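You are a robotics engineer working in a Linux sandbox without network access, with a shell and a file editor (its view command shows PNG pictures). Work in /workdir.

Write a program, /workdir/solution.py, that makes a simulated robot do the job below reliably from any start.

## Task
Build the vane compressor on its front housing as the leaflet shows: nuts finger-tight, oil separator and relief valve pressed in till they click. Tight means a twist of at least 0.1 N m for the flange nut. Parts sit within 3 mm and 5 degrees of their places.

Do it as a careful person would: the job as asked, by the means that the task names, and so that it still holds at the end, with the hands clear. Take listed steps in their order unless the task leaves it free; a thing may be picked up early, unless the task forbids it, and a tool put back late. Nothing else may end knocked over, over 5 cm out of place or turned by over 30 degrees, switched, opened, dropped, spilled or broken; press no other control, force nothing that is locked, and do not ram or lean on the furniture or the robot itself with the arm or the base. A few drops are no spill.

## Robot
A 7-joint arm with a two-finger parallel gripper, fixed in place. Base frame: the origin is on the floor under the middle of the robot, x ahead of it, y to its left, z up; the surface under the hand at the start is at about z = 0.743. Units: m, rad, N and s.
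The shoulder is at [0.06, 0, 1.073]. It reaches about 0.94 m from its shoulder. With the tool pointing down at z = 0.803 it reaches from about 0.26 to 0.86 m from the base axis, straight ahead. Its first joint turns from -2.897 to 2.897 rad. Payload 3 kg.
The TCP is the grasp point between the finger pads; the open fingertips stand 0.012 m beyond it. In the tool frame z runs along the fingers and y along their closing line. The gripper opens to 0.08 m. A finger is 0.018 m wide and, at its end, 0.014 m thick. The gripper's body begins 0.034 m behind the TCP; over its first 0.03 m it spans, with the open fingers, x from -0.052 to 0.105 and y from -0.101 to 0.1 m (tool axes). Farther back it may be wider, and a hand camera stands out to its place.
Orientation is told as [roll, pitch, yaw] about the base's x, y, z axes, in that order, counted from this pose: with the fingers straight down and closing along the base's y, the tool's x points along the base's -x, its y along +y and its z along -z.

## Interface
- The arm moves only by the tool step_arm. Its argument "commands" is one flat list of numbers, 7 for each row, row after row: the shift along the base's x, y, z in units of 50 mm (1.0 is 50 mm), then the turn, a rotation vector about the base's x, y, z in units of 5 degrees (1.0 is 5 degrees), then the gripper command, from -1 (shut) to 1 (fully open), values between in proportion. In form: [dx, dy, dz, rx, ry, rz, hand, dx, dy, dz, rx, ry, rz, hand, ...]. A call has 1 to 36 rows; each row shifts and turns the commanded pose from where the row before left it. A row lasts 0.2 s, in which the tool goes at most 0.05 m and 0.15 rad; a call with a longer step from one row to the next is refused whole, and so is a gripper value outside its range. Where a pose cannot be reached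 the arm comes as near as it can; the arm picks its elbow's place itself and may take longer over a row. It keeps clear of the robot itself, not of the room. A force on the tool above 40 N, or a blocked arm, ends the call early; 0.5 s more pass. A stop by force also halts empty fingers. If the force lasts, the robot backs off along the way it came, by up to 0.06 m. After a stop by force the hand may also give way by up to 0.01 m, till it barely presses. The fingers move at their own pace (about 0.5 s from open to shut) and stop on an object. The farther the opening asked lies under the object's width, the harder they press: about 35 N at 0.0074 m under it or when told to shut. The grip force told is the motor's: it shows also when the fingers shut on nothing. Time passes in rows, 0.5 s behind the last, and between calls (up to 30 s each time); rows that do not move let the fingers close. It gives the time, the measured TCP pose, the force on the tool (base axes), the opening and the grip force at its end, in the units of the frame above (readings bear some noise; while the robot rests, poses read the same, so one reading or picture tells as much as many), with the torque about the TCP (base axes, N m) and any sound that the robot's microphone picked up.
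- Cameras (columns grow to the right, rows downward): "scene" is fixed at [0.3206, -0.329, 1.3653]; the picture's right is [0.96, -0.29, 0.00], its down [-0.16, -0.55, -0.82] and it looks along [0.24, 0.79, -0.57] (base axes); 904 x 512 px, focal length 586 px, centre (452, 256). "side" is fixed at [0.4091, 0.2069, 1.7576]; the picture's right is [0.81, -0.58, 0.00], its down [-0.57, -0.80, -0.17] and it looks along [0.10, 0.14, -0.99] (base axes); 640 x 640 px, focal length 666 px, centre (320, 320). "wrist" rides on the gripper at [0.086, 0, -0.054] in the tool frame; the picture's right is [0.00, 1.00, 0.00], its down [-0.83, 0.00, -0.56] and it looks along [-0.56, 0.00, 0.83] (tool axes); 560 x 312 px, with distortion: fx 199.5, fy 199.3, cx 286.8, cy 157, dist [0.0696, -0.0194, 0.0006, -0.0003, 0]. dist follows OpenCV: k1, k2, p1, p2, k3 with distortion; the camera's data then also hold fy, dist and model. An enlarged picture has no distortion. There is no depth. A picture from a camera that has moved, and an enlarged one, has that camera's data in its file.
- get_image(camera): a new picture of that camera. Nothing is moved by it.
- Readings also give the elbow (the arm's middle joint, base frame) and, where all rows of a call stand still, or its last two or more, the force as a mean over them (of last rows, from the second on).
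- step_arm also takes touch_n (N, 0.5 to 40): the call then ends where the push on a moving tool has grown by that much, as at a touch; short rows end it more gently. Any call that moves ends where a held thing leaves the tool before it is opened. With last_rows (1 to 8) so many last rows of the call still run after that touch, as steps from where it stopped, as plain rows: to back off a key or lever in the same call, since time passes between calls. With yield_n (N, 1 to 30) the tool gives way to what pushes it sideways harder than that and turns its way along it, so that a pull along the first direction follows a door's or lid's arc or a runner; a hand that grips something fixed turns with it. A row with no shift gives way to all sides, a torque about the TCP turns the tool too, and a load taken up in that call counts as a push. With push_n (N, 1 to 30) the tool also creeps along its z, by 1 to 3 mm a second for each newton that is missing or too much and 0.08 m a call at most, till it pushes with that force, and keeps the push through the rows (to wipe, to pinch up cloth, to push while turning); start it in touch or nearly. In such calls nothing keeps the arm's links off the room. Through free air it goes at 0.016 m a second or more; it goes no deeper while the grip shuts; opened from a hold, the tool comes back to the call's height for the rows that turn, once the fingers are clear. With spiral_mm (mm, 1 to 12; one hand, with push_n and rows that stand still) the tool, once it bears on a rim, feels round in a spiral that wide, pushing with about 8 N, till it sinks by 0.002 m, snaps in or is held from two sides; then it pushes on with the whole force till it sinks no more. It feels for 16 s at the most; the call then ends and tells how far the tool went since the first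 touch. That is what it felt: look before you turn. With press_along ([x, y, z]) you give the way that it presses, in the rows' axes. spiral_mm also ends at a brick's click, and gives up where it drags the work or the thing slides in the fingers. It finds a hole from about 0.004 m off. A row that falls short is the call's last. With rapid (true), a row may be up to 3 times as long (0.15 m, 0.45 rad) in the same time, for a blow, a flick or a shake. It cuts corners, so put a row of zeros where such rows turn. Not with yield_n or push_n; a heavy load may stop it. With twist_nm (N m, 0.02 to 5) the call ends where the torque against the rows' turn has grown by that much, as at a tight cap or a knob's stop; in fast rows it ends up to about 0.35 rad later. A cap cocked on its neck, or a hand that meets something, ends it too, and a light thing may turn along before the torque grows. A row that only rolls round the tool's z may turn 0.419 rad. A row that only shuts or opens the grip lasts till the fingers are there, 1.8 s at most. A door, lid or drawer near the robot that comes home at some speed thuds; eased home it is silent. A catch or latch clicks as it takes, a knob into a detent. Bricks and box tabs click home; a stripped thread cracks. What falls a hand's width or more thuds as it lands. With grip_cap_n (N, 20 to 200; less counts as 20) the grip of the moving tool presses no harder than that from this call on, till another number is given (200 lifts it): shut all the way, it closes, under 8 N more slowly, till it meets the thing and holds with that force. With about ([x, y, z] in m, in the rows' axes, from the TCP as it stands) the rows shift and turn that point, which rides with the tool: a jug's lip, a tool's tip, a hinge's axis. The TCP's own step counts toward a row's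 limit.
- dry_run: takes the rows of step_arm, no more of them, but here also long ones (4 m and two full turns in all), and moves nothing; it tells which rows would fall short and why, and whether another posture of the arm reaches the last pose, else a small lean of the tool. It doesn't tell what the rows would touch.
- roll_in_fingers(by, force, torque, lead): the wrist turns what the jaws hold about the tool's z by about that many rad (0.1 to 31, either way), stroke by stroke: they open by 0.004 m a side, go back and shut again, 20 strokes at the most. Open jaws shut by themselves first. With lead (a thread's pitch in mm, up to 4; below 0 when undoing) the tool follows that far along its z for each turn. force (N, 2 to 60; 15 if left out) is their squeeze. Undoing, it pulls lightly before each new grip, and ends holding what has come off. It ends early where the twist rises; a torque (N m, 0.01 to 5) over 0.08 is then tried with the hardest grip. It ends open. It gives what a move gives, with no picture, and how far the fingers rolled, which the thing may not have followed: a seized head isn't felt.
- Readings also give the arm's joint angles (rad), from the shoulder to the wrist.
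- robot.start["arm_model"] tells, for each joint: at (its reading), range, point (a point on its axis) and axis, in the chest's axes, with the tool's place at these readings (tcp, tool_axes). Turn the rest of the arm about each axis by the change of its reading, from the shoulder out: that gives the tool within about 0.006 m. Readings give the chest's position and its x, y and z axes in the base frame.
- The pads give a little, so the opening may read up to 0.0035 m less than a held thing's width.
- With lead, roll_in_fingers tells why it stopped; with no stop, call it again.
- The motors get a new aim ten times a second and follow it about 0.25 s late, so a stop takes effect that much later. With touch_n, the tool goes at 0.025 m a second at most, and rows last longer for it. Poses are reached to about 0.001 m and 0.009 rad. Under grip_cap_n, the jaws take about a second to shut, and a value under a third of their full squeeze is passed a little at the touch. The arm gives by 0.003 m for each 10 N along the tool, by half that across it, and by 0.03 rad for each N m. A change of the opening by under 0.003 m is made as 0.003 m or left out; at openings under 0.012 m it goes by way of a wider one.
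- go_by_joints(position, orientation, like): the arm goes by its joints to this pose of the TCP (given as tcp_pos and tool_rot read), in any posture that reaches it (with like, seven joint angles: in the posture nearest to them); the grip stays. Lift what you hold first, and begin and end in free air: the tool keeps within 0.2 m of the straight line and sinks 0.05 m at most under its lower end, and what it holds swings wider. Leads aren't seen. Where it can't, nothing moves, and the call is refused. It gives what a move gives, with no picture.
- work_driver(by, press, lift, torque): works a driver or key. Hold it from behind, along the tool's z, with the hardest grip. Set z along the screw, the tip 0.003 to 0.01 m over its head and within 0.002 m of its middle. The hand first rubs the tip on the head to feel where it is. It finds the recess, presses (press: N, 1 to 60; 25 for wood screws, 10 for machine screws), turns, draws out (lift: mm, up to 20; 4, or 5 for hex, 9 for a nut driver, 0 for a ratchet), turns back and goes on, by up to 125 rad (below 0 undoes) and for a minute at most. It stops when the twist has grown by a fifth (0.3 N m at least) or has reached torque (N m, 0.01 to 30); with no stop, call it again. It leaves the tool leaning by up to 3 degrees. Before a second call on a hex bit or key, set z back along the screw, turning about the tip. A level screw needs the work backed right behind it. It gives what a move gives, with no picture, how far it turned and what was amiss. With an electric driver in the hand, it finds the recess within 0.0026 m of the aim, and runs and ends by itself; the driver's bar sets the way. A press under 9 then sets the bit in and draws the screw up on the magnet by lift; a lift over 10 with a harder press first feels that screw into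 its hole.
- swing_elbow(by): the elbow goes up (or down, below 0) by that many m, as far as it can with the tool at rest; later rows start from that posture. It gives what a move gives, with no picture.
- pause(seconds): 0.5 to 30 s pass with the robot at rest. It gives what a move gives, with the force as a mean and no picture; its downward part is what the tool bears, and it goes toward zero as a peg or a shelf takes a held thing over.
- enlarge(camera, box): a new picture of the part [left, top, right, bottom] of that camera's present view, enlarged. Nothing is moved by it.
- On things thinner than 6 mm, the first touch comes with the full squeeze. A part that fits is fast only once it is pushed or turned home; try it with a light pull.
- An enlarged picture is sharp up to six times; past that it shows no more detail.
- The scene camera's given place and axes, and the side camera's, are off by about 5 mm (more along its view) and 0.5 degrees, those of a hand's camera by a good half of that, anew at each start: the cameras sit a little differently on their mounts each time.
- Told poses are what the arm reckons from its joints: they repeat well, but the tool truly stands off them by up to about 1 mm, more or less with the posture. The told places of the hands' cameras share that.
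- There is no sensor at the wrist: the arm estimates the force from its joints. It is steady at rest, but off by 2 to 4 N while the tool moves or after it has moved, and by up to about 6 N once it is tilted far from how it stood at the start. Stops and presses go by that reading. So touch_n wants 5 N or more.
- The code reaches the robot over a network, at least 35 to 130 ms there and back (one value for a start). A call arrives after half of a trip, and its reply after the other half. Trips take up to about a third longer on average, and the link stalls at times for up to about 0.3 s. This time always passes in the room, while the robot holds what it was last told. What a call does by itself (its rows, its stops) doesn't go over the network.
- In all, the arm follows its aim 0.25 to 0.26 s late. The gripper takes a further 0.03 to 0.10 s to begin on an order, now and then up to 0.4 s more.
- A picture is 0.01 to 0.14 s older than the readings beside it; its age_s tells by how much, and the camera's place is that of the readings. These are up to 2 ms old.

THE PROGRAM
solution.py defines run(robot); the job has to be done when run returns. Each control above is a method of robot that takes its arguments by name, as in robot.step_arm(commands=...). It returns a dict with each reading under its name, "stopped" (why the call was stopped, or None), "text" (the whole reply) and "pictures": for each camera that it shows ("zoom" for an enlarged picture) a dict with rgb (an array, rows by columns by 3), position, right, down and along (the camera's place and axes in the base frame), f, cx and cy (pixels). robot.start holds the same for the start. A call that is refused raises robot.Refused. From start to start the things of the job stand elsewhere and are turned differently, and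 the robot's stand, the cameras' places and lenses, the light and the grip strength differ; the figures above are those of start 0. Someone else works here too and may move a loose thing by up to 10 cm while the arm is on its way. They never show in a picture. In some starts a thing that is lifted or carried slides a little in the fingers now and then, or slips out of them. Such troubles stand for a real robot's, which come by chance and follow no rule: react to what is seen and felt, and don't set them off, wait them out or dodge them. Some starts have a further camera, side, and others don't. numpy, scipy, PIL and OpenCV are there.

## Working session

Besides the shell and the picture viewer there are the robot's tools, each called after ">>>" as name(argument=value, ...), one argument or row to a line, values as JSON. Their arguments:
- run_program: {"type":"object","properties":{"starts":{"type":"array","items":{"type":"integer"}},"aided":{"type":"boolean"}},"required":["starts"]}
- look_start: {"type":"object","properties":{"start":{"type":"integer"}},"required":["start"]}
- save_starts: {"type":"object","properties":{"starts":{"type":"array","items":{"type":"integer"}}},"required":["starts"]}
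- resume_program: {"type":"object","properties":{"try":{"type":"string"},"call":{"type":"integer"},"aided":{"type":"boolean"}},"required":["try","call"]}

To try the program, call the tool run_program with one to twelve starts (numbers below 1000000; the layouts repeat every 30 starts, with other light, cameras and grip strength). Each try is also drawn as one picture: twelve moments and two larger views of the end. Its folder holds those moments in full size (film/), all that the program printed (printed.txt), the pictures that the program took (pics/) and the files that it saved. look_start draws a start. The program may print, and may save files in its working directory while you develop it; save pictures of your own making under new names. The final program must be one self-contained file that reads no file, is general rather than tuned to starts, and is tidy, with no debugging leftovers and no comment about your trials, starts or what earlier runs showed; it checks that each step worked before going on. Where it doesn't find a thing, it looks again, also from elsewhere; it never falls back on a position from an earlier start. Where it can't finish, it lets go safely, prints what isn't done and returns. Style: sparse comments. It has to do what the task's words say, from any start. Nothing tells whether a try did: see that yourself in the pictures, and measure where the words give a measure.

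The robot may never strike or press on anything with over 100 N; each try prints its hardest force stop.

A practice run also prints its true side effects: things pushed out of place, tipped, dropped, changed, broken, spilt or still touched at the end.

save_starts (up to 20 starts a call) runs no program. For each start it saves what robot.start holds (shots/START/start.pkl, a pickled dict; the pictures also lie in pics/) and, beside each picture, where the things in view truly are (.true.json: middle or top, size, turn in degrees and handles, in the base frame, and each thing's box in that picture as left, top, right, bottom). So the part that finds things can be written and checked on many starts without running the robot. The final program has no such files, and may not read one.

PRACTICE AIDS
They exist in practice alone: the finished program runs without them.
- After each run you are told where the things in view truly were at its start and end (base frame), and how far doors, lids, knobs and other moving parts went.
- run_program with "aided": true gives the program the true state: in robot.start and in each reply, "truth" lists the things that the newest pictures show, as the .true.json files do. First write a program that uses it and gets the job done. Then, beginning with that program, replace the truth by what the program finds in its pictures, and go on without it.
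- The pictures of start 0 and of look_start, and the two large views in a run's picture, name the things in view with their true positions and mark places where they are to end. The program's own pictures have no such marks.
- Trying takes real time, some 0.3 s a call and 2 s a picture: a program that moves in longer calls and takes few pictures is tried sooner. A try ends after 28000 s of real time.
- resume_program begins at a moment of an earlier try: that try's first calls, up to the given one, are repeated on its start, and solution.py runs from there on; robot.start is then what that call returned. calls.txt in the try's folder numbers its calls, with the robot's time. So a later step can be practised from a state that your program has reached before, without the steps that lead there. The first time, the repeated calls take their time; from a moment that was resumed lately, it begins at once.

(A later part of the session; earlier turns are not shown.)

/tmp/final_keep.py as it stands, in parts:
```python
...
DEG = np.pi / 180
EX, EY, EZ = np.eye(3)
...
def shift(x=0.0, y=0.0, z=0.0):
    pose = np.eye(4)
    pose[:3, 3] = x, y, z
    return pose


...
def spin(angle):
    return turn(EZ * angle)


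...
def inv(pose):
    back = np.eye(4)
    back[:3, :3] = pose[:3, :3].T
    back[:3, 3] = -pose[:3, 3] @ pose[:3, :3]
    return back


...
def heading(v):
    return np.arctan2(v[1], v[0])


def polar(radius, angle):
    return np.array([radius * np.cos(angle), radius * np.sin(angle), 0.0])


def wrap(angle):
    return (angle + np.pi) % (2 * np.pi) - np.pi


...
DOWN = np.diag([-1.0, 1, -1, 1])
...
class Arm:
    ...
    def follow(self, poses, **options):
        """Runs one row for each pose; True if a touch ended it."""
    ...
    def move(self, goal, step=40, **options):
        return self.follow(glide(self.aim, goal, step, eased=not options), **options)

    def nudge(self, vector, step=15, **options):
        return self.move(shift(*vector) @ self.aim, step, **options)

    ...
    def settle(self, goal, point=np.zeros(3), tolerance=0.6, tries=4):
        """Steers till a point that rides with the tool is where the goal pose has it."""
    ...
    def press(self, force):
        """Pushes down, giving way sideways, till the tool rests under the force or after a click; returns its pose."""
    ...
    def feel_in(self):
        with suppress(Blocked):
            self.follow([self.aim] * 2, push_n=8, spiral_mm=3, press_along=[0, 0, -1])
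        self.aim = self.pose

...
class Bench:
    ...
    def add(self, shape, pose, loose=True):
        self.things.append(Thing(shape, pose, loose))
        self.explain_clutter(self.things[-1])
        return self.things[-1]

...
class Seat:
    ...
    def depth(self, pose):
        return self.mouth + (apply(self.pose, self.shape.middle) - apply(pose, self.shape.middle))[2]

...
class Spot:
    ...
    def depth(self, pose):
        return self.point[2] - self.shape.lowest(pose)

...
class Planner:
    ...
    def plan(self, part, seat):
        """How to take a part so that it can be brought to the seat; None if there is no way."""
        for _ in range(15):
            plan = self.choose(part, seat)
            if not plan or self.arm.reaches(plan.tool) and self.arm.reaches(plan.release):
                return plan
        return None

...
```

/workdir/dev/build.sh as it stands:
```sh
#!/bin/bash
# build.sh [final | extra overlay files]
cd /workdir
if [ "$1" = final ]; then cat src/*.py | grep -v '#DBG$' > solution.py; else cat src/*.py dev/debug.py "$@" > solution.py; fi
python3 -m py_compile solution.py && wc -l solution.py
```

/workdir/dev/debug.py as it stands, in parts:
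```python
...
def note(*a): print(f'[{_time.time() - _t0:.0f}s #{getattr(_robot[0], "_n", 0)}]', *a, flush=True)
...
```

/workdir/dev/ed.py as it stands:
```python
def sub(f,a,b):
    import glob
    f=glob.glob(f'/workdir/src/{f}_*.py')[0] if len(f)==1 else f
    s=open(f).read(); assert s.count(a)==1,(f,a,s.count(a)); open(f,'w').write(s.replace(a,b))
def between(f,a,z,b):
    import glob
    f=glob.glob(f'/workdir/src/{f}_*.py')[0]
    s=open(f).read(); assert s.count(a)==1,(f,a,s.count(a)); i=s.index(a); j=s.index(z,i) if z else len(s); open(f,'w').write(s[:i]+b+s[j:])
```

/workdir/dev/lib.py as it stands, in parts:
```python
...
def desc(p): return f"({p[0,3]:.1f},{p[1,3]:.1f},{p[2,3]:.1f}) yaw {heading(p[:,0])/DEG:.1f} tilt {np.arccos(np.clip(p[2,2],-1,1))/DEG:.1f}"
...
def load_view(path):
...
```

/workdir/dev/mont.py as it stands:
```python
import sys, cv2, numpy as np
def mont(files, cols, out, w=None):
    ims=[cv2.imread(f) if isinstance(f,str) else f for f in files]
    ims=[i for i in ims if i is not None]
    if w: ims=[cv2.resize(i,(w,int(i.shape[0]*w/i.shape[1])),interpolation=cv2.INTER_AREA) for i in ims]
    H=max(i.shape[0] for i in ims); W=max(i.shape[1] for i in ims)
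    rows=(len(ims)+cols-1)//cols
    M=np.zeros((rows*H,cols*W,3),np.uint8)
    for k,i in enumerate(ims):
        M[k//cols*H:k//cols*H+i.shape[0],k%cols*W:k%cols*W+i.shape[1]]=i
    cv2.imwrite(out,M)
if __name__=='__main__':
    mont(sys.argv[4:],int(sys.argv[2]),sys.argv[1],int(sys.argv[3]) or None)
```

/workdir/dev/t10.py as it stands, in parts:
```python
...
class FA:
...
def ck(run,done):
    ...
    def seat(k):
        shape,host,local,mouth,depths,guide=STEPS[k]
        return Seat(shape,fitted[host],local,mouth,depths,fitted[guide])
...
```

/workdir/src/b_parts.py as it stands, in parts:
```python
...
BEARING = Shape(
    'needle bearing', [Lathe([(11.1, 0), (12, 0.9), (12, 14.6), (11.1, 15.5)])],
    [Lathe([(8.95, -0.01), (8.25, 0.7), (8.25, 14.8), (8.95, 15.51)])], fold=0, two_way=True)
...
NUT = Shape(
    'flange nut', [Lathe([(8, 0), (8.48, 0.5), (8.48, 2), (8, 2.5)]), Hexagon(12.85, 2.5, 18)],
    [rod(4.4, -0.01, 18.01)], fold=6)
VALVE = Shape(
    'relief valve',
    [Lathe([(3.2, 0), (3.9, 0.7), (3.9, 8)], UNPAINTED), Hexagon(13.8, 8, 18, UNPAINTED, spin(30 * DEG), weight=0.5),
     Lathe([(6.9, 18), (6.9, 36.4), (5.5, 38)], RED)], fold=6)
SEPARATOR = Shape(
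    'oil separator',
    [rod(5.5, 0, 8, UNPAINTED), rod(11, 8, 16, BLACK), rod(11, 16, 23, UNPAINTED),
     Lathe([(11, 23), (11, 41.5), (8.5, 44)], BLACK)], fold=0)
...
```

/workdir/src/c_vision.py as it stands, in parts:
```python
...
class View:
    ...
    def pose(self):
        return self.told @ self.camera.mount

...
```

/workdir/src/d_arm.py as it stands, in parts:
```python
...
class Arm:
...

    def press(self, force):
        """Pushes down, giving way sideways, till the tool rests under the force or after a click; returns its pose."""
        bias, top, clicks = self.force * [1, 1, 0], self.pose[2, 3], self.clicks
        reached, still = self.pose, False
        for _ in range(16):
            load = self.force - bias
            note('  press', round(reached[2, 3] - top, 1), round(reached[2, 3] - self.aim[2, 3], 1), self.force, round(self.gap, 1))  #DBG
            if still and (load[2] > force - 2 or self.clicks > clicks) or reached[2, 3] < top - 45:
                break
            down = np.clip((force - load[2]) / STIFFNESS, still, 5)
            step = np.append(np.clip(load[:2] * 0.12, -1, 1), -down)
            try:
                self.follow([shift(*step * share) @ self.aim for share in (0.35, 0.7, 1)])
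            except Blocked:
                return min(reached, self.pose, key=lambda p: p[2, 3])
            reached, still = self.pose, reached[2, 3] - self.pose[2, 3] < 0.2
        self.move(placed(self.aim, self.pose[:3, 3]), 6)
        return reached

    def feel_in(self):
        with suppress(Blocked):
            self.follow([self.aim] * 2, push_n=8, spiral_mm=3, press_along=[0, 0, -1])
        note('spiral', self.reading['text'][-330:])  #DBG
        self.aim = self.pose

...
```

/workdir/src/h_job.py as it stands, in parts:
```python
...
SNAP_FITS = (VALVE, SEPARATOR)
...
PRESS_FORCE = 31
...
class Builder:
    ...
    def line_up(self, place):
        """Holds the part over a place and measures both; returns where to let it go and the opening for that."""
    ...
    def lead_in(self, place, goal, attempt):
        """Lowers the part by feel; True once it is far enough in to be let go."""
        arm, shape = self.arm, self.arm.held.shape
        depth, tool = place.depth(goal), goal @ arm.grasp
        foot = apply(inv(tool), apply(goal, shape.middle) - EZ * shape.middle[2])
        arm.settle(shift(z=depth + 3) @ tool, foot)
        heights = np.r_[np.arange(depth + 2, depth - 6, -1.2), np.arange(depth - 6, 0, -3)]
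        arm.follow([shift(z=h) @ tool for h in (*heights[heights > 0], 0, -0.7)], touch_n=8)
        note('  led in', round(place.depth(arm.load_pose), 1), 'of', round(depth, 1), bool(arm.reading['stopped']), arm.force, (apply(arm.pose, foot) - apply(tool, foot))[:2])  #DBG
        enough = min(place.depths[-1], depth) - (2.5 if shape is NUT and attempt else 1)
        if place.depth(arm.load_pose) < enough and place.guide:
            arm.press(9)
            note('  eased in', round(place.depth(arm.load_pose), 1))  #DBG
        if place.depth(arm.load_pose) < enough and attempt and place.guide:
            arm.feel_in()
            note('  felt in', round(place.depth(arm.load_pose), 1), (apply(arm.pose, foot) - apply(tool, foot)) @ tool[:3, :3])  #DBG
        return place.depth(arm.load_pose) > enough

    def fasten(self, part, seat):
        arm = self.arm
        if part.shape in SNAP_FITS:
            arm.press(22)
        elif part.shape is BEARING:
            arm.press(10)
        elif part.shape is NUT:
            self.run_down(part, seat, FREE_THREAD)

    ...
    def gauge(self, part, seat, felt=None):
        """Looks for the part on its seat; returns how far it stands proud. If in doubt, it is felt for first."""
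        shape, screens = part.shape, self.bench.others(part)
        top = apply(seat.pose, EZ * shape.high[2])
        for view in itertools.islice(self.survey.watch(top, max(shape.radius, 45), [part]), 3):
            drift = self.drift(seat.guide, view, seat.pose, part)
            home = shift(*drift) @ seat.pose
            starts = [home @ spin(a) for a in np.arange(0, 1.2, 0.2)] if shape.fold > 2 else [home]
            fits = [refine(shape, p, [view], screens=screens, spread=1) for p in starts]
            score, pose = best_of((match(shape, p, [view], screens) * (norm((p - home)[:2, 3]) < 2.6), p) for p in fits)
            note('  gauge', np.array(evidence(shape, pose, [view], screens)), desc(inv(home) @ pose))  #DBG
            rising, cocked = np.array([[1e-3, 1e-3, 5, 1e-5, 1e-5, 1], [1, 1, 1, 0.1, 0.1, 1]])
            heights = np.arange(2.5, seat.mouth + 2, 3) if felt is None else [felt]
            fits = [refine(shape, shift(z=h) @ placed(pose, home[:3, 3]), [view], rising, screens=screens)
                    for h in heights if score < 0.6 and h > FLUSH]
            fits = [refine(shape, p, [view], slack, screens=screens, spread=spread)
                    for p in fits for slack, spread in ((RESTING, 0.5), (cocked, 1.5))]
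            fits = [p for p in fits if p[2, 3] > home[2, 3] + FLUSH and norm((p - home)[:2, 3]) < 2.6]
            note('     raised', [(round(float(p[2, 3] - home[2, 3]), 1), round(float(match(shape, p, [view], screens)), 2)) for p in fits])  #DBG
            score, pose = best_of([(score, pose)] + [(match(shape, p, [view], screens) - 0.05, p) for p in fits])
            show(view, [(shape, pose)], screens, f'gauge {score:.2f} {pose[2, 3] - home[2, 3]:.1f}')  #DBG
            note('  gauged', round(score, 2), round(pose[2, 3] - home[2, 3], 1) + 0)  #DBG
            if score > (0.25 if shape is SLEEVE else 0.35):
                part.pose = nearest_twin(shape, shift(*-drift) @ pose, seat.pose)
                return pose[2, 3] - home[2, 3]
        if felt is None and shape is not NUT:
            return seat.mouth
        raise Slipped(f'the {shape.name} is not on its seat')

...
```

```bash
cd /workdir/dev; cat > /tmp/e.py <<'E'
from ed import *
sub('h','''        arm.settle(shift(z=depth + 3) @ tool, foot)
        heights = np.r_[np.arange(depth + 2, depth - 6, -1.2), np.arange(depth - 6, 0, -3)]
        arm.follow([shift(z=h) @ tool for h in (*heights[heights > 0], 0, -0.7)], touch_n=8)
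''','''        if not arm.move(shift(z=depth + 3) @ tool, 5, touch_n=12):
            arm.settle(shift(z=depth + 3) @ tool, foot)
            heights = np.r_[np.arange(depth + 2, depth - 6, -1.2), np.arange(depth - 6, 0, -3)]
            arm.follow([shift(z=h) @ tool for h in (*heights[heights > 0], 0, -0.7)], touch_n=8)
        else: note('ODD early touch', arm.force)  #DBG
''')
sub('h','''        if place.depth(arm.load_pose) < enough and attempt and place.guide:
''','''        if shape in SNAP_FITS and place.guide:
            return self.snap_in(place, enough, attempt)
        if place.depth(arm.load_pose) < enough and attempt and place.guide:
''')
sub('h','''    def fasten(self, part, seat):
        arm = self.arm
        if part.shape in SNAP_FITS:
            arm.press(22)
        elif part.shape is BEARING:
            arm.press(10)
''','''    def snap_in(self, seat, enough, attempt):
        """Presses the held part till it clicks. Without a click it may stand on the rim, so the port is felt for."""
        arm, sunk = self.arm, 0
        if seat.depth(arm.load_pose) > enough:
            arm.press(22, seat.mouth)
        if not arm.clicks:
            arm.feel_in()
            note('  felt in', round(seat.depth(arm.load_pose), 1), arm.clicks)  #DBG
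            if seat.depth(arm.load_pose) > enough:
                sunk = arm.pose[2, 3] - arm.press(PRESS_FORCE, seat.mouth)[2, 3]
        return arm.clicks > 0 or attempt > 1 and sunk > 1.5

    def fasten(self, part, seat):
        if part.shape is BEARING:
            self.arm.press(10)
''')
sub('h','''        if felt is None and shape is not NUT:
''','''        if felt is None and shape is not NUT and (shape not in SNAP_FITS or self.arm.clicks):
''')
sub('d','''    def press(self, force):
''','''    def press(self, force, reach=45):
''')
sub('d','< top - 45:','< top - reach:')
sub('d',"""note('spiral', self.reading['text'][-330:])""","""note('spiral', self.reading['text'][:420].replace(chr(10), ' | '))""")
E
PYTHONPATH=. python3 /tmp/e.py; cd ..; for r in runs/034_start*; do echo $r; grep -E "checkpoint (15|16|17|18)|slipped" $r/printed.txt | cut -c1-60; done; cat dev/drop.py
```

```text
runs/034_start42
[1247s #594] checkpoint 15 [0.689, 0.923, 0.375, 1.098, -0.3
[1449s #682] checkpoint 16 [0.548, 0.691, 0.377, 1.503, -0.2
[1578s #715] checkpoint 17 [0.557, 0.653, 0.412, 1.548, -0.2
[1702s #758] checkpoint 18 [0.632, 0.92, 0.436, 1.075, -0.36
runs/034_start43
[1004s #486] checkpoint 15 [0.209, 0.527, 0.031, 1.785, -0.0
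[1289s #610] checkpoint 16 [0.223, 0.358, -0.058, 2.058, 0.0
[1525s #652] checkpoint 17 [0.054, 0.335, 0.176, 2.065, -0.0
[1617s #681] checkpoint 18 [0.058, 0.506, 0.162, 1.773, -0.1
runs/034_start44
[1035s #490] checkpoint 15 [-0.305, 0.457, 0.223, 1.861, -0.
the flange nut slipped out of the fingers
[1324s #608] checkpoint 16 [-0.276, 0.314, 0.08, 2.073, -0.0
[1461s #638] checkpoint 17 [-0.494, 0.279, 0.358, 2.114, -0.
[1568s #668] checkpoint 18 [-0.417, 0.452, 0.311, 1.827, -0.
runs/034_start66
[1137s #516] checkpoint 15 [-0.07, 0.452, 0.042, 1.866, -0.0
[1329s #599] checkpoint 16 [-0.066, 0.276, -0.038, 2.147, 0.
[1455s #630] checkpoint 17 [-0.18, 0.251, 0.136, 2.152, -0.0
[1546s #659] checkpoint 18 [-0.154, 0.414, 0.094, 1.881, -0.


_fetch = Builder.fetch
_dropped = []
def _drop_fetch(self, seat):
    place = _fetch(self, seat)
    arm = self.arm
    if self.done in _DROP and self.done not in _dropped and place is seat:
        _dropped.append(self.done)
        rng = np.random.default_rng(int(self.survey.housing.pose[0, 3] * 10) + self.done)
        arm.nudge(6 * EZ)
        tool = about(arm.aim[:3, 3], arm.aim[:3, 1] * rng.choice([-1, 1]) * rng.uniform(0.1, 0.3)) @ arm.aim
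        if self.bench.hand_room(tool, arm.gap + 14, [arm.held]) > 2 and strain(tool) < 0.9 and self.bench.room(arm.held.shape, tool @ inv(arm.grasp), [arm.held]) > 1: arm.move(tool)
        note('ODD test drop')
        held, arm.held = arm.held, None
        arm.grip(arm.gap + 12)
        arm.held = held
        raise Slipped('dropped for the test')
    return place
Builder.fetch = _drop_fetch
_DROP = (0, 4, 6, 9, 11, 14, 16, 17)
```

```bash
cd /workdir/dev; cat > snaptest.py <<'E'


_lead = Builder.lead_in
_todo = {VALVE: [(1.0, 0), (1.3, 180), (1.3, 90), (1.6, 0), (1.0, 180), (1.6, 225), (2.4, 135)], SEPARATOR: [(1.5, 0), (2.2, 200)]}
def _lead_test(self, place, goal, attempt):
    arm = self.arm; todo = _todo[arm.held.shape]
    while todo and place.guide:
        r, a = todo.pop(0)
        ok = _lead(self, place, shift(*polar(r, heading(arm.pose[:3, 0]) + a * DEG)) @ goal, 0)
        note('RESULT', r, a, ok, round(place.depth(arm.load_pose), 1), arm.clicks)
        arm.nudge(16 * EZ, 2)
        note('pulled', arm.force); arm.clicks = 0
        goal, _ = self.line_up(place)
    return _lead(self, place, goal, attempt)
Builder.lead_in = _lead_test
E
python3 resume.py 034_start66 16; ./build.sh /tmp/ov.py dev/snaptest.py
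```

```text
[]
2258 solution.py
```

>>> resume_program(
  try="034_start66",
  call=598,
)

```text
start 66: the program ran to its end; ended at 1876 s after 512 calls; force stops 1, the hardest at 40 N; side effects: none; picture: runs/038_start66/film.png
truly, at the start (base frame, m): needle bearing middle [0.505, 0.083, 0.749], turned -80.0 degrees; needle bearing middle [0.781, -0.015, 0.749], turned -75.0 degrees; oval cylinder middle [0.511, 0.186, 0.761], turned -13.0 degrees; slotted rotor middle [0.403, -0.055, 0.793], turned 126.0 degrees; vane middle [0.526, -0.154, 0.766], turned -19.0 degrees; vane middle [0.517, -0.178, 0.766], turned -19.0 degrees; vane middle [0.509, -0.203, 0.766], turned -19.0 degrees; vane middle [0.5, -0.227, 0.766], turned -19.0 degrees; vane middle [0.492, -0.252, 0.766], turned -19.0 degrees; valve sleeve middle [0.705, -0.269, 0.761], turned 148.0 degrees; valve sleeve middle [0.617, -0.105, 0.761], turned 134.0 degrees; end plate middle [0.684, 0.106, 0.754], turned -103.0 degrees; flange nut middle [0.494, -0.033, 0.75], turned -86.0 degrees; flange nut middle [0.592, 0.08, 0.75], turned 28.0 degrees; flange nut middle [0.56, 0.005, 0.75], turned -82.0 degrees; flange nut middle [0.564, -0.106, 0.75], turned -134.0 degrees
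truly, at the end (base frame, m): needle bearing middle [0.658, -0.035, 0.861], turned -79.0 degrees; needle bearing middle [0.659, -0.034, 0.795], turned -50.0 degrees; oval cylinder middle [0.658, -0.034, 0.823], turned -103.0 degrees; slotted rotor middle [0.658, -0.034, 0.817], turned 114.0 degrees; vane middle [0.677, -0.035, 0.823], turned -29.0 degrees; vane middle [0.663, -0.052, 0.823], turned -101.0 degrees; vane middle [0.643, -0.044, 0.823], turned -172.0 degrees; vane middle [0.644, -0.023, 0.823], turned 115.0 degrees; valve sleeve middle [0.697, -0.043, 0.823], turned 149.0 degrees; valve sleeve middle [0.62, -0.025, 0.823], turned 162.0 degrees; end plate middle [0.658, -0.035, 0.856], turned -103.0 degrees; flange nut middle [0.696, -0.019, 0.866], turned -54.0 degrees; flange nut middle [0.64, 0.002, 0.866], turned 65.0 degrees; flange nut middle [0.685, -0.065, 0.866], turned -55.0 degrees; flange nut middle [0.625, -0.059, 0.866], turned -174.0 degrees; oil separator middle [0.691, -0.042, 0.871], turned -53.0 degrees
```

```bash
cd /workdir; grep -v -E '^\s*$|  press |settled|<|drift' runs/038_start66/printed.txt | cut -c1-330 | head -120
```

```text
[1096s #1] resumed [-0.61 -0.03  0.39]
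[1096s #1] checkpoint 16 [-0.066, 0.276, -0.038, 2.147, 0.016, 0.721, 0.049]
[1096s #1] ===== relief valve 16 1069.0
[1099s #1] plan 0.45 Seat True part (248.0,-60.8,-52.0) yaw 84.0 tilt 0.0 grasp (0.0,0.0,35.5) yaw 0.0 tilt 0.0 28 lean 0 strain 0
[1104s #3]   recheck 0.7 [-0.31  0.12 -0.  ] 2.7
[1107s #7]   gripped 12.8 41.0 [-1.4  2.3 -1.9]
[1122s #10]   in hand 0.55 [ 0.   -0.15 -0.07]
[1147s #14]   led in 1.8 of 8.0 True [-0.6  2.6  2.7] [ 0.2  -0.16]
[1170s #18] heard snap
[1182s #20] RESULT 1.0 0 True 8.7 1
[1195s #21] heard pop
[1195s #21] pulled [-1.   1.6 -0.5]
[1202s #23]   in hand 0.38 [ 0.   -0.37  0.74]
[1202s #23]   grasp now 0.58(1.8,-0.3,-0.3)1.0deg
[1230s #27]   led in 2.4 of 8.0 True [-0.8  0.4  2.6] [ 0.29 -0.19]
[1248s #30] heard snap
[1262s #32] RESULT 1.3 180 True 9.4 1
[1275s #33] heard pop
[1275s #33] pulled [-1.4 -1.4 -0.4]
[1282s #35]   in hand 0.52 [-0.    0.12 -0.3 ]
[1306s #38]   led in 1.7 of 8.0 True [-2.8  1.  -0.9] [-0.43 -0.11]
[1327s #41] heard snap
[1342s #43] RESULT 1.3 90 True 9.9 1
[1356s #44] heard pop
[1356s #44] pulled [-1.9  1.4  0.6]
[1364s #46]   in hand 0.46 [0.   0.17 1.03]
[1364s #46]   grasp now 0.61(-0.0,0.2,1.3)2.2deg
[1393s #50]   led in 0.7 of 8.0 True [-1.3  2.4 -0.1] [0.04 0.62]
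[1413s #53]   eased in 0.7
[1459s #54] spiral t: 1153.2 | tcp_pos: [0.622, -0.0309, 0.8879] | tool_rot: [-0.019, 0.049, 1.337] | ft_force: [-0.6, 0.9, 0.9] | mean force: [-1.41, 0.93, 6.38] | moment: [-0.4, -0.03, 0.12] | finger_gap: 0.013 | grasp_force: 41.0 | joint angles: [-0.157, 0.311, 0.11, 2.18, -0.14, 0.649, -1.278] | elbow: [0.234, -0.0179, 1.349
[1459s #54]   felt in 3.9 0
[1479s #57] heard snap
[1509s #60] RESULT 1.6 0 True 10.5 1
[1534s #61] heard pop
[1534s #61] pulled [-0.5  1.7 -1.3]
[1542s #63]   in hand 0.35 [ 0.   -0.27  2.25]
[1542s #63]   grasp now 0.60(1.0,-0.3,2.3)4.7deg
[1554s #65]   in hand 0.59 [ 0.   -0.15  0.01]
[1583s #69]   led in 1.9 of 2.2 False [ 0.2 -0.8  2.9] [ 0.32 -0.4 ]
[1695s #73] heard snap
[1695s #73] spiral t: 1181.5 | tcp_pos: [0.6225, -0.0287, 0.8818] | tool_rot: [-0.019, 0.13, 1.33] | ft_force: [-1.3, 0.2, 0.9] | mean force: [-2.62, 0.27, 7.09] | moment: [-0.17, -0.1, 0.04] | finger_gap: 0.013 | grasp_force: 41.3 | joint angles: [-0.108, 0.33, 0.08, 2.162, -0.253, 0.674, -1.164] | elbow: [0.2403, -0.013, 1.344
[1695s #73]   felt in 7.8 1
[1827s #80] RESULT 1.0 180 True 8.1 1
[1853s #81] heard pop
[1853s #81] pulled [-0.9  0.8 -1. ]
[1860s #83]   in hand 0.36 [-0.    0.76 -0.14]
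[1860s #83]   grasp now 0.58(0.6,0.5,0.0)2.9deg
[1881s #86]   led in 1.2 of 2.2 False [-4.7  0.5  4.9] [-0.08  0.4 ]
[1966s #91] spiral t: 1213.3 | tcp_pos: [0.6239, -0.0286, 0.8851] | tool_rot: [0.011, 0.195, 1.337] | ft_force: [-1.6, 1.1, 1.2] | mean force: [-3.42, 0.72, 8.45] | moment: [-0.29, -0.11, 0.19] | finger_gap: 0.013 | grasp_force: 40.8 | joint angles: [-0.08, 0.344, 0.068, 2.117, -0.311, 0.759, -1.117] | elbow: [0.2441, -0.0089, 1
[1966s #91]   felt in 4.5 0
[2062s #97] RESULT 1.6 225 False 7.0 0
[2088s #98] pulled [ 0.4  1.3 -0.7]
[2096s #100]   in hand 0.36 [-0.   -0.07 -0.71]
[2096s #100]   grasp now 0.56(0.5,-0.2,0.1)3.0deg
[2121s #104]   led in 0.9 of 2.2 False [-2.6  1.9  4.9] [0.58 0.1 ]
[2140s #107]   eased in 0.9
[2181s #108] spiral t: 1242.1 | tcp_pos: [0.6229, -0.0271, 0.8871] | tool_rot: [-0.017, 0.239, 1.335] | ft_force: [-0.5, 0.5, 2.3] | mean force: [-1.49, 1.12, 6.66] | moment: [-0.18, -0.07, -0.05] | finger_gap: 0.013 | grasp_force: 40.6 | joint angles: [-0.052, 0.335, 0.052, 2.129, -0.377, 0.754, -1.054] | elbow: [0.2419, -0.004
[2181s #108]   felt in 2.4 0
[2262s #114] RESULT 2.4 135 False 7.3 0
[2286s #115] pulled [-0.8  1.4 -0.6]
[2293s #118]   in hand 0.56 [ 0.    0.32 -0.27]
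[2323s #123]   led in 1.9 of 2.2 False [-1.2  1.3  3. ] [0.17 0.49]
[2483s #131] spiral t: 1274.2 | tcp_pos: [0.6227, -0.028, 0.8826] | tool_rot: [-0.018, 0.236, 1.337] | ft_force: [-1.0, 1.7, 0.7] | mean force: [-1.99, 0.86, 7.37] | moment: [-0.43, -0.19, 0.07] | finger_gap: 0.013 | grasp_force: 41.1 | joint angles: [-0.058, 0.342, 0.054, 2.133, -0.377, 0.74, -1.056] | elbow: [0.244, -0.0059, 1
[2483s #131]   felt in 7.2 0
[2637s #141]   in hand 0.44 [ 0.   -0.06 -0.15]
[2637s #141]   grasp now 0.56(0.2,-0.2,0.2)2.2deg
[2662s #144]   led in 2.4 of 2.2 False [-2.   0.9  4.5] [-0.04  0.47]
[2811s #151] spiral t: 1302.2 | tcp_pos: [0.6228, -0.0277, 0.8827] | tool_rot: [-0.012, 0.27, 1.327] | ft_force: [-1.9, -0.4, 1.9] | mean force: [-1.63, -0.63, 7.79] | moment: [-0.09, -0.06, 0.15] | finger_gap: 0.013 | grasp_force: 41.1 | joint angles: [-0.042, 0.349, 0.047, 2.117, -0.407, 0.773, -1.019] | elbow: [0.2459, -0.003
[2811s #151]   felt in 6.9 0
[2944s #160]   in hand 0.46 [-0.    0.08  0.32]
[2944s #160]   grasp now 0.57(0.0,0.1,0.8)1.6deg
[2964s #163]   led in 1.8 of 2.2 False [-3.9  0.7  5.5] [0.19 0.22]
[3125s #171] spiral t: 1330.3 | tcp_pos: [0.6227, -0.0276, 0.8829] | tool_rot: [-0.014, 0.298, 1.33] | ft_force: [-1.6, 0.0, 0.4] | mean force: [-3.35, 0.5, 7.55] | moment: [-0.07, -0.11, 0.2] | finger_gap: 0.013 | grasp_force: 41.2 | joint angles: [-0.028, 0.353, 0.04, 2.11, -0.438, 0.791, -0.993] | elbow: [0.247, -0.002, 1.341
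[3125s #171]   felt in 6.0 0
[3266s #183]   suspects [(0.46, '(-123.4,-197.0,-55.1) yaw 140.1 tilt 90.0'), (0.35, '(-111.3,-228.9,-62.0) yaw 140.0 tilt 0.0'), (0.31, '(-110.7,-234.1,-62.0) yaw 106.5 tilt 0.0'), (0.24, '(-109.8,-251.0,-55.1) yaw 140.1 tilt 90.0')]
[3267s #184]   confirm relief valve [0.6] (-123.1,-196.9,-55.0) yaw 13.1 tilt 90.0
[3271s #186]   confirm relief valve [0.6] (-123.1,-196.8,-54.9) yaw 13.4 tilt 90.0
[3272s #188] plan 6.71 Spot False part (-123.1,-196.8,-54.9) yaw 13.4 tilt 90.0 grasp (-1.3,8.8,19.0) yaw 20.0 tilt 90.0 52.0 lean 7 strain 0.89
[3278s #191]   recheck 0.65 [-0.37 -0.28 -0.  ] -0.4
[3282s #195]   gripped 37.0 41.0 [-0.7  2.1 -0.4]
[3297s #200]   in hand 0.53 [0.   0.09 0.33]
[3302s #204]   led in -0.4 of 0.0 False [-4.   0.8  1.3] [ 0.28 -0.02]
[3312s #210]   suspects [(0.31, '(-111.6,-176.2,-55.1) yaw 140.1 tilt 90.0'), (0.21, '(-143.1,-169.5,-55.1) yaw 140.1 tilt 90.0'), (0.19, '(-158.1,-186.1,-55.1) yaw 140.1 tilt 90.0'), (0.18, '(-158.4,-203.5,-55.1) yaw 140.1 tilt 90.0')]
[3315s #212]   confirm relief valve [0.58] (-108.1,-180.6,-54.9) yaw -52.7 tilt 90.0
[3319s #214]   confirm relief valve [0.56] (-108.1,-180.8,-54.9) yaw -52.4 tilt 90.0
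[3321s #216] plan 5.69 Spot False part (-108.1,-180.8,-54.9) yaw -52.4 tilt 90.0 grasp (-1.3,8.8,19.0) yaw 20.0 tilt 90.0 52.0 lean 7 strain 0.32
[3326s #219]   recheck 0.66 [-0.28  0.08 -0.  ] -0.2
[3331s #224]   gripped 37.0 41.5 [-1.5  1.3  0.8]
[3337s #228]   in hand 0.6 [0.   0.02 0.27]
[3342s #231]   led in -0.1 of 0.0 False [-3.4  1.   2.4] [-0.02 -0.24]
[3350s #237]   suspects [(0.45, '(-105.7,-194.4,-55.1) yaw 140.1 tilt 90.0'), (0.39, '(-161.7,-192.2,-55.1) yaw 140.1 tilt 90.0'), (0.19, '(-122.7,-162.2,-55.1) yaw 140.2 tilt 90.0'), (0.18, '(-112.9,-173.8,-55.1) yaw 140.2 tilt 90.0')]
[3353s #239] ODD unwinding [-1.967, 0.826, 2.405, 2.56, -0.536, 1.297, 0.517]
[3360s #242]   confirm relief valve [0.61] (-105.8,-193.7,-54.9) yaw -91.9 tilt 90.0
[3364s #244]   confirm relief valve [0.61] (-105.7,-193.6,-54.9) yaw -92.2 tilt 90.0
[3366s #245] plan 5.42 Spot False part (-105.7,-193.6,-54.9) yaw -92.2 tilt 90.0 grasp (-1.3,8.8,19.0) yaw 20.0 tilt 90.0 52.0 lean 7 strain 0
[3369s #247]   recheck 0.68 [-0.87  0.28 -0.  ] -0.4
[3373s #251]   gripped 37.0 40.7 [-0.7  0.4 -0.6]
[3383s #255]   in hand 0.56 [ 0.   -0.25 -0.25]
[3388s #259]   led in -0.0 of 0.0 True [-2.3 -0.7  1.4] [-0.11  0.07]
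[3395s #265]   suspects [(0.49, '(-136.0,-206.4,-55.1) yaw 140.2 tilt 90.0'), (0.34, '(-127.4,-187.7,-62.0) yaw 112.1 tilt 0.0'), (0.3, '(-127.8,-187.7,-62.0) yaw 138.0 tilt 0.0'), (0.27, '(-159.7,-171.5,-55.1) yaw 140.1 tilt 90.0')]
[3398s #267] ODD unwinding [-2.117, 0.75, 2.513, 2.576, -0.431, 1.241, 0.424]
[3405s #270]   confirm relief valve [0.55] (-135.5,-206.6,-54.9) yaw -14.4 tilt 90.0
[3408s #272]   confirm relief valve [0.58] (-135.6,-206.8,-54.9) yaw -14.6 tilt 90.0
[3411s #274] plan 5.63 Spot False part (-135.6,-206.8,-54.9) yaw -14.6 tilt 90.0 grasp (-1.3,8.8,19.0) yaw 20.0 tilt 90.0 52.0 lean 13 strain 0
[3414s #277]   recheck 0.6 [-0.19 -0.   -0.  ] -0.1
[3418s #282]   gripped 37.0 41.1 [0.  2.2 2.2]
[3429s #286]   in hand 0.52 [ 0.   -0.24  0.01]
[3435s #291]   led in -0.2 of 0.0 False [-4.   0.1  2. ] [-0.49  0.44]
[3445s #297]   suspects [(0.46, '(-115.6,-171.9,-55.1) yaw 140.0 tilt 90.0'), (0.28, '(-157.0,-208.0,-55.1) yaw 140.2 tilt 90.0'), (0.21, '(-140.9,-189.2,-24.0) yaw -50.2 tilt 180.0'), (0.18, '(-139.7,-193.2,-24.0) yaw -65.9 tilt 180.0')]
[3447s #299]   confirm relief valve [0.61] (-114.8,-172.7,-55.0) yaw -49.6 tilt 90.0
[3451s #301]   confirm relief valve [0.58] (-114.9,-172.7,-55.0) yaw -49.3 tilt 90.0
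[3452s #303] plan 2.76 Seat True part (-114.9,-172.7,-55.0) yaw -49.3 tilt 90.0 grasp (-9.3,0.0,27.1) yaw 0.0 tilt 45.0 28 lean 45 strain 0
[3456s #306]   recheck 0.58 [-0.25 -0.   -0.  ] -0.1
[3461s #311]   gripped 12.8 40.7 [0.9 2.2 0.9]
[3479s #315]   in hand 0.63 [-0.    0.23 -1.82]
[3479s #315]   grasp now 0.63(-0.0,0.2,-1.8)0.0deg
[3511s #318]   in hand 0.58 [-0.    0.25 -0.31]
[3547s #323]   led in -0.2 of 2.2 True [-5.2  2.  -0.2] [-1.    0.43]
[3612s #329]   eased in 2.2
[3739s #334] spiral t: 1597.1 | tcp_pos: [0.6196, -0.0395, 0.8838] | tool_rot: [-0.019, -0.796, 1.347] | ft_force: [-0.9, 1.3, 2.4] | mean force: [-2.1, 0.88, 6.95] | moment: [-0.26, 0.13, -0.06] | finger_gap: 0.0128 | grasp_force: 41.3 | joint angles: [-1.182, 0.634, 0.97, 2.183, 0.469, 0.668, -2.03] | elbow: [0.2078, -0.1819, 
```

```bash
cd /workdir; grep -v -E '^\s*$|settled|<|drift|spiral|suspects' runs/038_start66/printed.txt | sed -n '/#323\]/,$p' | cut -c1-170 | head -110; echo ......;  grep -E '#(1[4-9]|20|5[0-9]|69|7[0-9]|12[3-9]|13[0-9])\]' runs/038_start66/printed.txt | grep -E 'press|heard' | cut -d' ' -f2- | tr -s ' ' | tr '\n' ';'
```

```text
[3547s #323]   led in -0.2 of 2.2 True [-5.2  2.  -0.2] [-1.    0.43]
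[3547s #323]   press 0.0 0.0 [-5.2  2.  -0.2] 12.8
[3555s #324]   press -1.2 1.5 [-5.7  1.6  2.4] 12.8
[3562s #325]   press -2.6 2.0 [-6.9  1.9  6.6] 12.8
[3570s #326]   press -2.6 2.8 [-6.9  2.   6.8] 12.8
[3582s #327]   press -3.0 3.4 [-5.2  1.8  9.7] 12.8
[3602s #328]   press -3.0 3.4 [-5.3  1.8  9.8] 12.8
[3612s #329]   eased in 2.2
[3612s #329]   press 0.0 0.6 [-1.6  3.   0. ] 12.8
[3625s #330]   press -0.6 5.0 [-5.1  2.8 13.7] 12.8
[3643s #331]   press -0.8 7.2 [-4.6  4.7 19.2] 12.8
[3658s #332]   press -0.9 8.0 [-2.6  4.2 21.5] 12.8
[3739s #334]   felt in 2.5 0
[3739s #334]   press 0.0 0.0 [-0.9  1.3  2.4] 12.8
[3744s #335]   press -0.7 4.3 [-0.4  1.5 12. ] 12.8
[3751s #336]   press -2.1 7.9 [-1.7  1.9 22.5] 12.8
[3762s #337]   press -2.5 10.0 [-3.5  2.5 28.9] 12.8
[3773s #338]   press -3.0 10.1 [-4.1  0.6 31.7] 12.8
[3785s #339]   press -3.1 10.0 [-4.2  0.3 31.3] 12.8
[3808s #343]   in hand 0.31 [ 0.   -0.23  0.65]
[3808s #343]   grasp now 0.59(2.5,-0.6,1.2)6.9deg
[3819s #346]   in hand 0.61 [-0.   -0.28  0.15]
[3856s #353]   led in 0.9 of 2.2 False [-2.6  1.5  5.1] [-0.02 -0.38]
[3856s #353]   press 0.0 2.0 [-2.6  1.5  5.1] 12.8
[3862s #354]   press -0.5 2.6 [-3.5  1.1  8.5] 12.8
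[3867s #355]   press -0.5 2.8 [-3.4  1.2  8.4] 12.8
[3871s #356]   eased in 0.9
[3960s #357]   felt in 4.5 0
[3960s #357]   press 0.0 0.0 [-6.3  0.   3.3] 12.6
[3966s #358]   press -1.2 3.8 [-6.5  0.  15.4] 12.6
[3972s #359]   press -2.9 6.7 [-8.8  1.  25.6] 12.8
[3978s #360]   press -3.0 8.2 [-10.2   1.3  30.9] 12.6
[4006s #364]   in hand 0.36 [0.   0.31 2.31]
[4006s #364]   grasp now 0.64(1.6,0.3,3.5)11.5deg
[4038s #366] off course [-0.39  1.72 -2.56] [-0.   -0.   -0.03]
[4043s #368]   in hand 0.67 [0.   0.26 0.24]
[4066s #371]   led in 1.2 of 8.0 True [-0.5  0.1  2.9] [-0.34 -0.33]
[4066s #371]   press 0.0 0.0 [-0.5  0.1  2.9] 12.6
[4071s #372]   press -0.2 1.6 [-0.8 -0.4  5. ] 12.6
[4076s #373]   press -0.5 2.5 [-1.3 -0.8  7. ] 12.6
[4082s #374]   press -0.5 3.1 [-1.5 -0.9  7.6] 12.6
[4085s #375]   eased in 1.7
[4085s #375]   press 0.0 0.0 [-0.2 -0.5  3.2] 12.6
[4090s #376]   press -0.5 4.5 [-2.5 -1.6 11.5] 12.6
[4096s #377]   press -2.1 6.0 [-3.4 -2.2 15.3] 12.6
[4102s #378] heard snap
[4102s #378]   press -5.7 4.4 [-0.2  0.3 10.1] 12.6
[4108s #379]   press -5.8 7.8 [-2.3  0.  17.8] 12.6
[4122s #386]   gauge [0.6  0.97 0.99] (0.8,0.9,-0.0) yaw 53.3 tilt 0.0
[4123s #386]      raised [(2.9, 0.55), (3.0, 0.54), (2.7, 0.54)]
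[4123s #386]   gauged 0.6 0.0
[4126s #388]   press 0.0 -0.5 [-1.5  1.2  0.5] 0.0
[4131s #389]   press -0.1 4.4 [-5.2  1.6 11. ] 0.0
[4136s #390]   press -0.3 9.2 [-7.8  2.9 21.5] 0.0
[4141s #391]   press -0.3 12.0 [-7.4  1.8 26.3] 0.0
[4147s #392]   press -0.3 13.4 [-8.2  1.8 28.6] 0.0
[4153s #393]   press -0.3 14.4 [-4.7  2.2 29.4] 0.0
[4161s #394]   pressed to 0.2
[4166s #396]   gauge [0.67 0.98 0.93] (0.2,0.3,-0.0) yaw -2.3 tilt 0.0
[4166s #396]      raised []
[4166s #396]   gauged 0.67 0.0
[4166s #396] checkpoint 17 [0.157, 0.253, -0.206, 2.157, 0.072, 0.737, 0.148]
[4166s #396] ===== oil separator 17 1687.0
[4166s #396] plan 0.25 Seat True part (254.0,0.9,-52.0) yaw 84.0 tilt 0.0 grasp (0.0,0.0,35.5) yaw 0.0 tilt 0.0 36 lean 0 strain 0
[4169s #398]   recheck 0.68 [-0.03 -0.26 -0.  ] 0.0
[4173s #403]   gripped 21.8 41.3 [-0.2  0.1 -0.2]
[4178s #405] heard thud
the oil separator slipped out of the fingers
[4189s #408]   confirm oil separator [0.54] (188.0,-6.4,-33.0) yaw 96.3 tilt 90.1
[4194s #410]   confirm oil separator [0.53] (188.0,-6.5,-32.9) yaw 96.4 tilt 90.1
[4198s #412] plan 5.63 Spot False part (188.0,-6.5,-32.9) yaw 96.4 tilt 90.1 grasp (0.0,4.2,22.0) yaw 0.0 tilt 90.0 58.0 lean 0 strain 0.53
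[4203s #415]   recheck 0.53 [ 0.19  0.3  -0.  ] -0.1
[4208s #420]   gripped 43.2 41.0 [-1.2  0.4  0.3]
[4219s #424]   in hand 0.45 [0.   0.02 0.25]
[4219s #424]   grasp now 0.45(0.0,0.0,0.3)0.0deg
[4225s #428]   led in 0.0 of 0.0 False [-1.3  1.2  1.7] [-0.05  0.28]
[4237s #436]   confirm oil separator [0.53] (-111.4,-172.0,-51.0) yaw 127.9 tilt 90.0
[4240s #438]   confirm oil separator [0.53] (-111.6,-171.8,-51.0) yaw 128.3 tilt 90.0
[4241s #440] plan 1.93 Seat True part (-111.6,-171.8,-51.0) yaw 128.3 tilt 90.0 grasp (-5.6,0.0,38.1) yaw 0.0 tilt 45.0 36 lean 45 strain 0
[4244s #443]   recheck 0.56 [ 0.11 -0.07 -0.  ] 0.2
[4249s #448]   gripped 20.6 40.6 [1.5 2.1 2.6]
[4259s #452]   in hand 0.47 [ 0.    0.31 -0.55]
[4260s #452]   grasp now 0.47(0.0,0.3,-0.6)0.0deg
[4270s #456]   led in 0.2 of 8.0 True [-4.1  2.8 -0.2] [ 0.43 -0.39]
[4270s #456]   press 0.0 0.0 [-4.1  2.8 -0.2] 20.6
[4276s #457]   press 0.0 2.7 [-5.7  3.3  6.6] 20.6
[4282s #458]   press 0.0 3.7 [-4.4  2.4  9.5] 20.6
[4287s #459]   eased in 0.2
[4312s #460]   felt in 7.1 0
[4312s #460]   press 0.0 0.0 [-2.5  2.   0.1] 20.6
[4317s #461]   press -0.3 4.7 [-4.9  2.6 11.3] 20.6
[4322s #462] heard snap
[4322s #462]   press -1.0 9.0 [-8.6  2.7 21.2] 20.6
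[4327s #463]   press -1.0 11.9 [-7.7  2.2 27.8] 20.6
[4334s #464] RESULT 1.5 0 True 8.1 1
[4342s #465] heard pop
[4342s #465] pulled [-3.4 -0.4 -1.1]
[4344s #468]   in hand 0.44 [0.   0.28 0.04]
[4345s #468]   grasp now 0.44(0.0,0.3,0.0)0.0deg
[4354s #472]   led in 0.1 of 8.0 True [-3.5 -1.3 -0.3] [-0.02 -0.05]
[4354s #472]   press 0.0 0.0 [-3.5 -1.3 -0.3] 20.6
[4359s #473]   press 0.0 2.7 [-4.7 -0.9  6.7] 20.6
[4365s #474]   press 0.0 3.7 [-5.1 -0.8  8.9] 20.6
[4371s #475]   eased in 0.1
[4387s #476]   felt in 6.8 0
[4387s #476]   press 0.0 0.0 [-2.5  0.8 -0.6] 20.6
[4393s #477]   press -0.4 4.6 [-5.2  1.3 10.9] 20.6
[4400s #478] heard snap
[4400s #478]   press -1.4 8.6 [-9.5  1.9 20.2] 20.6
[4407s #479]   press -1.4 11.8 [-8.5  1.5 27.1] 20.6
......
#14] press 0.0 0.0 [-0.6 2.6 2.7] 12.6;#15] press -1.5 3.5 [-0.9 2.4 9.2] 12.8;#16] press -2.8 6.0 [-3.5 1.7 14.6] 13.0;#17] press -3.2 7.7 [-4.2 1.8 17.5] 13.0;#18] heard snap;#18] press -6.9 5.4 [-0.6 2.4 12.7] 13.0;#19] press -6.9 8.1 [-2.8 2.6 19. ] 13.0;#50] press 0.0 0.0 [-1.3 2.4 -0.1] 13.0;#51] press 0.0 2.7 [-3.4 2.5 5.6] 13.0;#52] press 0.0 3.7 [-2.7 3.8 7.5] 13.0;#54] press 0.0 0.0 [-0.6 0.9 0.9] 13.0;#55] press -0.8 4.2 [-1.1 0.2 8.3] 13.0;#56] press -2.4 7.6 [-4. 0.1 15.4] 13.0;#57] heard snap;#57] press -6.2 8.4 [-3.6 1.4 17.9] 13.0;#58] press -6.6 11.8 [-3.5 3. 23.5] 13.0;#59] press -6.6 14.0 [-5.2 3. 27.8] 13.0;#69] press 0.0 1.0 [ 0.2 -0.8 2.9] 13.0;#70] press -1.5 4.5 [-2.2 -0.4 9.8] 13.0;#71] press -3.1 6.5 [-4.9 -0.4 14.6] 13.0;#73] heard snap;#73] press 0.0 0.0 [-1.3 0.2 0.9] 13.0;#74] press -0.1 4.9 [-5.5 0.4 11.4] 13.0;#75] press -0.3 9.7 [-8.4 -1. 20.8] 13.0;#76] press -0.5 12.5 [-10. 0.5 26.5] 13.0;#77] press -0.6 13.7 [-8.5 -0.7 28.1] 13.0;#78] press -0.7 14.6 [-4.8 -0.5 29. ] 13.0;#79] press -0.7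 15.6 [-5.6 -0.6 31.3] 13.0;#123] press 0.0 1.0 [-1.2 1.3 3. ] 13.0;#124] press -1.7 4.3 [-3.1 0.7 9.5] 13.0;#125] press -3.6 6.1 [-3.6 2.3 14.5] 13.0;#126] press -4.1 7.8 [-4.7 2.4 17.6] 13.0;#127] press -5.3 7.9 [-3.6 0.6 16.9] 13.0;#128] press -5.3 9.4 [-4.5 0.6 19.1] 13.0;#129] press -5.3 10.4 [-5.4 0.5 21.3] 13.0;#131] press 0.0 0.0 [-1. 1.7 0.7] 13.0;#132] press 0.0 5.0 [-6.7 0.2 11.8] 13.0;#133] press -0.2 9.8 [-9.8 1.2 21.9] 13.0;#134] press -0.4 12.3 [-7.9 1. 24.7] 13.0;#135] press -0.5 14.0 [-7.6 -0.1 28.4] 13.0;#136] press -0.7 14.8 [-6.6 1.1 29.8] 13.0;#137] press -0.7 15.2 [-3.8 0. 29.2] 13.0;
```

```bash
cd /workdir/dev; grep -n "passed its limit" -B6 ../runs/038_start66/printed.txt | cut -c1-160; grep -E "press .* (3[6-9]|4[0-9])\.[0-9]\]" ../runs/038_start66/printed.txt; sed -n '/^def ck/,/^[a-z]/p' t10.py | head -30; grep -E "confirm" -A1 ../runs/038_start66/printed.txt | grep '<' | tr '\n' ' '
```

```text
def ck(run,done):
    c=pickle.load(open(glob.glob(f'/workdir/runs/{run}*/ck{done:02d}.pkl')[0],'rb'))
    B=Builder.__new__(Builder); b=B.bench=Bench(); b.table=c['table']; b.clutter=np.array(c['clutter'],float).reshape(-1,3)
    for nm,p,l,sb in c['things']: b.things.append(Thing(SH[nm],np.array(p),l))
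    B.last_seen={}; B.detours=0; B.arm=FA(); B.arm.aim=np.array(c['aim']); B.survey=Survey(B.arm,b); B.survey.housing=b.things[0]; B.survey.tray=b.things[2]; B.survey.leaflet=b.things[1]; B.planner=Planner(B.arm,b)
    fitted={t.shape:t for t in b.things if not t.loose}
    def seat(k):
        shape,host,local,mouth,depths,guide=STEPS[k]
        return Seat(shape,fitted[host],local,mouth,depths,fitted[guide])
    return B,seat
def pl(B,part,seat):
        < v014_confirm         < v015_confirm         < v019_confirm         < v020_confirm         < v024_confirm         < v025_confirm         < v029_confirm         < v030_confirm         < v034_confirm         < v035_confirm         < v047_confirm         < v048_confirm         < v052_confirm         < v053_confirm 
```

```bash
cd /workdir/dev; grep -E '#(36[0-6])\]' ../runs/038_start66/printed.txt | cut -c1-120; cat > t46.py <<'E'
from t10 import *
import lib
lib.note=lambda *a:None
B,seat=ck('038_start66',16); st=seat(16)
B.bench.things=[t for t in B.bench.things if t.shape is not VALVE]
for k in (15,20,25,30,35):
    v,items,sc=load_view(f'/workdir/runs/038_start66/v{k:03d}_confirm.pkl'); p=items[0][1]
    roll=np.arctan2(p[2,1],p[2,0])
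    out=[]
    for q in (p,p@spin(roll)):
        t=B.bench.add(VALVE,q); r=B.planner.plan(t,st); B.bench.things.remove(t)
        out.append(r and (round(float(r.cost),2),desc(r.grasp.pose@DOWN),round(st.depth(r.release@inv(r.grasp.pose)),1)))
    print('lie',round(wrap(heading(p[:3,2])-heading(p[:3,3]))/DEG),'roll',round(roll/DEG,1),out)
E
python3 t46.py
```

```text
[3978s #360]   press -3.0 8.2 [-10.2   1.3  30.9] 12.6
[4006s #364]   in hand 0.36 [0.   0.31 2.31]
[4006s #364]   grasp now 0.64(1.6,0.3,3.5)11.5deg
[4006s #364]   drift end plate [0.48 0.98 0.54] [-0.42  0.09  0.  ] 0.0 yaw 78
[4038s #366] off course [-0.39  1.72 -2.56] [-0.   -0.   -0.03]
lie 165 roll 176.7 [None, None]
lie 102 roll 176.7 [None, (2.86, '(-9.3,0.0,27.1) yaw 0.0 tilt 45.0', np.float64(2.2))]
lie 62 roll 176.8 [None, (2.82, '(-9.3,0.0,27.1) yaw 0.0 tilt 45.0', np.float64(2.2))]
lie -44 roll -177.3 [None, (2.8, '(-9.3,0.0,27.1) yaw 0.0 tilt 45.0', np.float64(2.2))]
lie 104 roll 178.9 [(2.88, '(-9.3,0.0,27.1) yaw 0.0 tilt 45.0', np.float64(2.2)), (2.86, '(-9.3,0.0,27.1) yaw 0.0 tilt 45.0', np.float64(2.2))]
```

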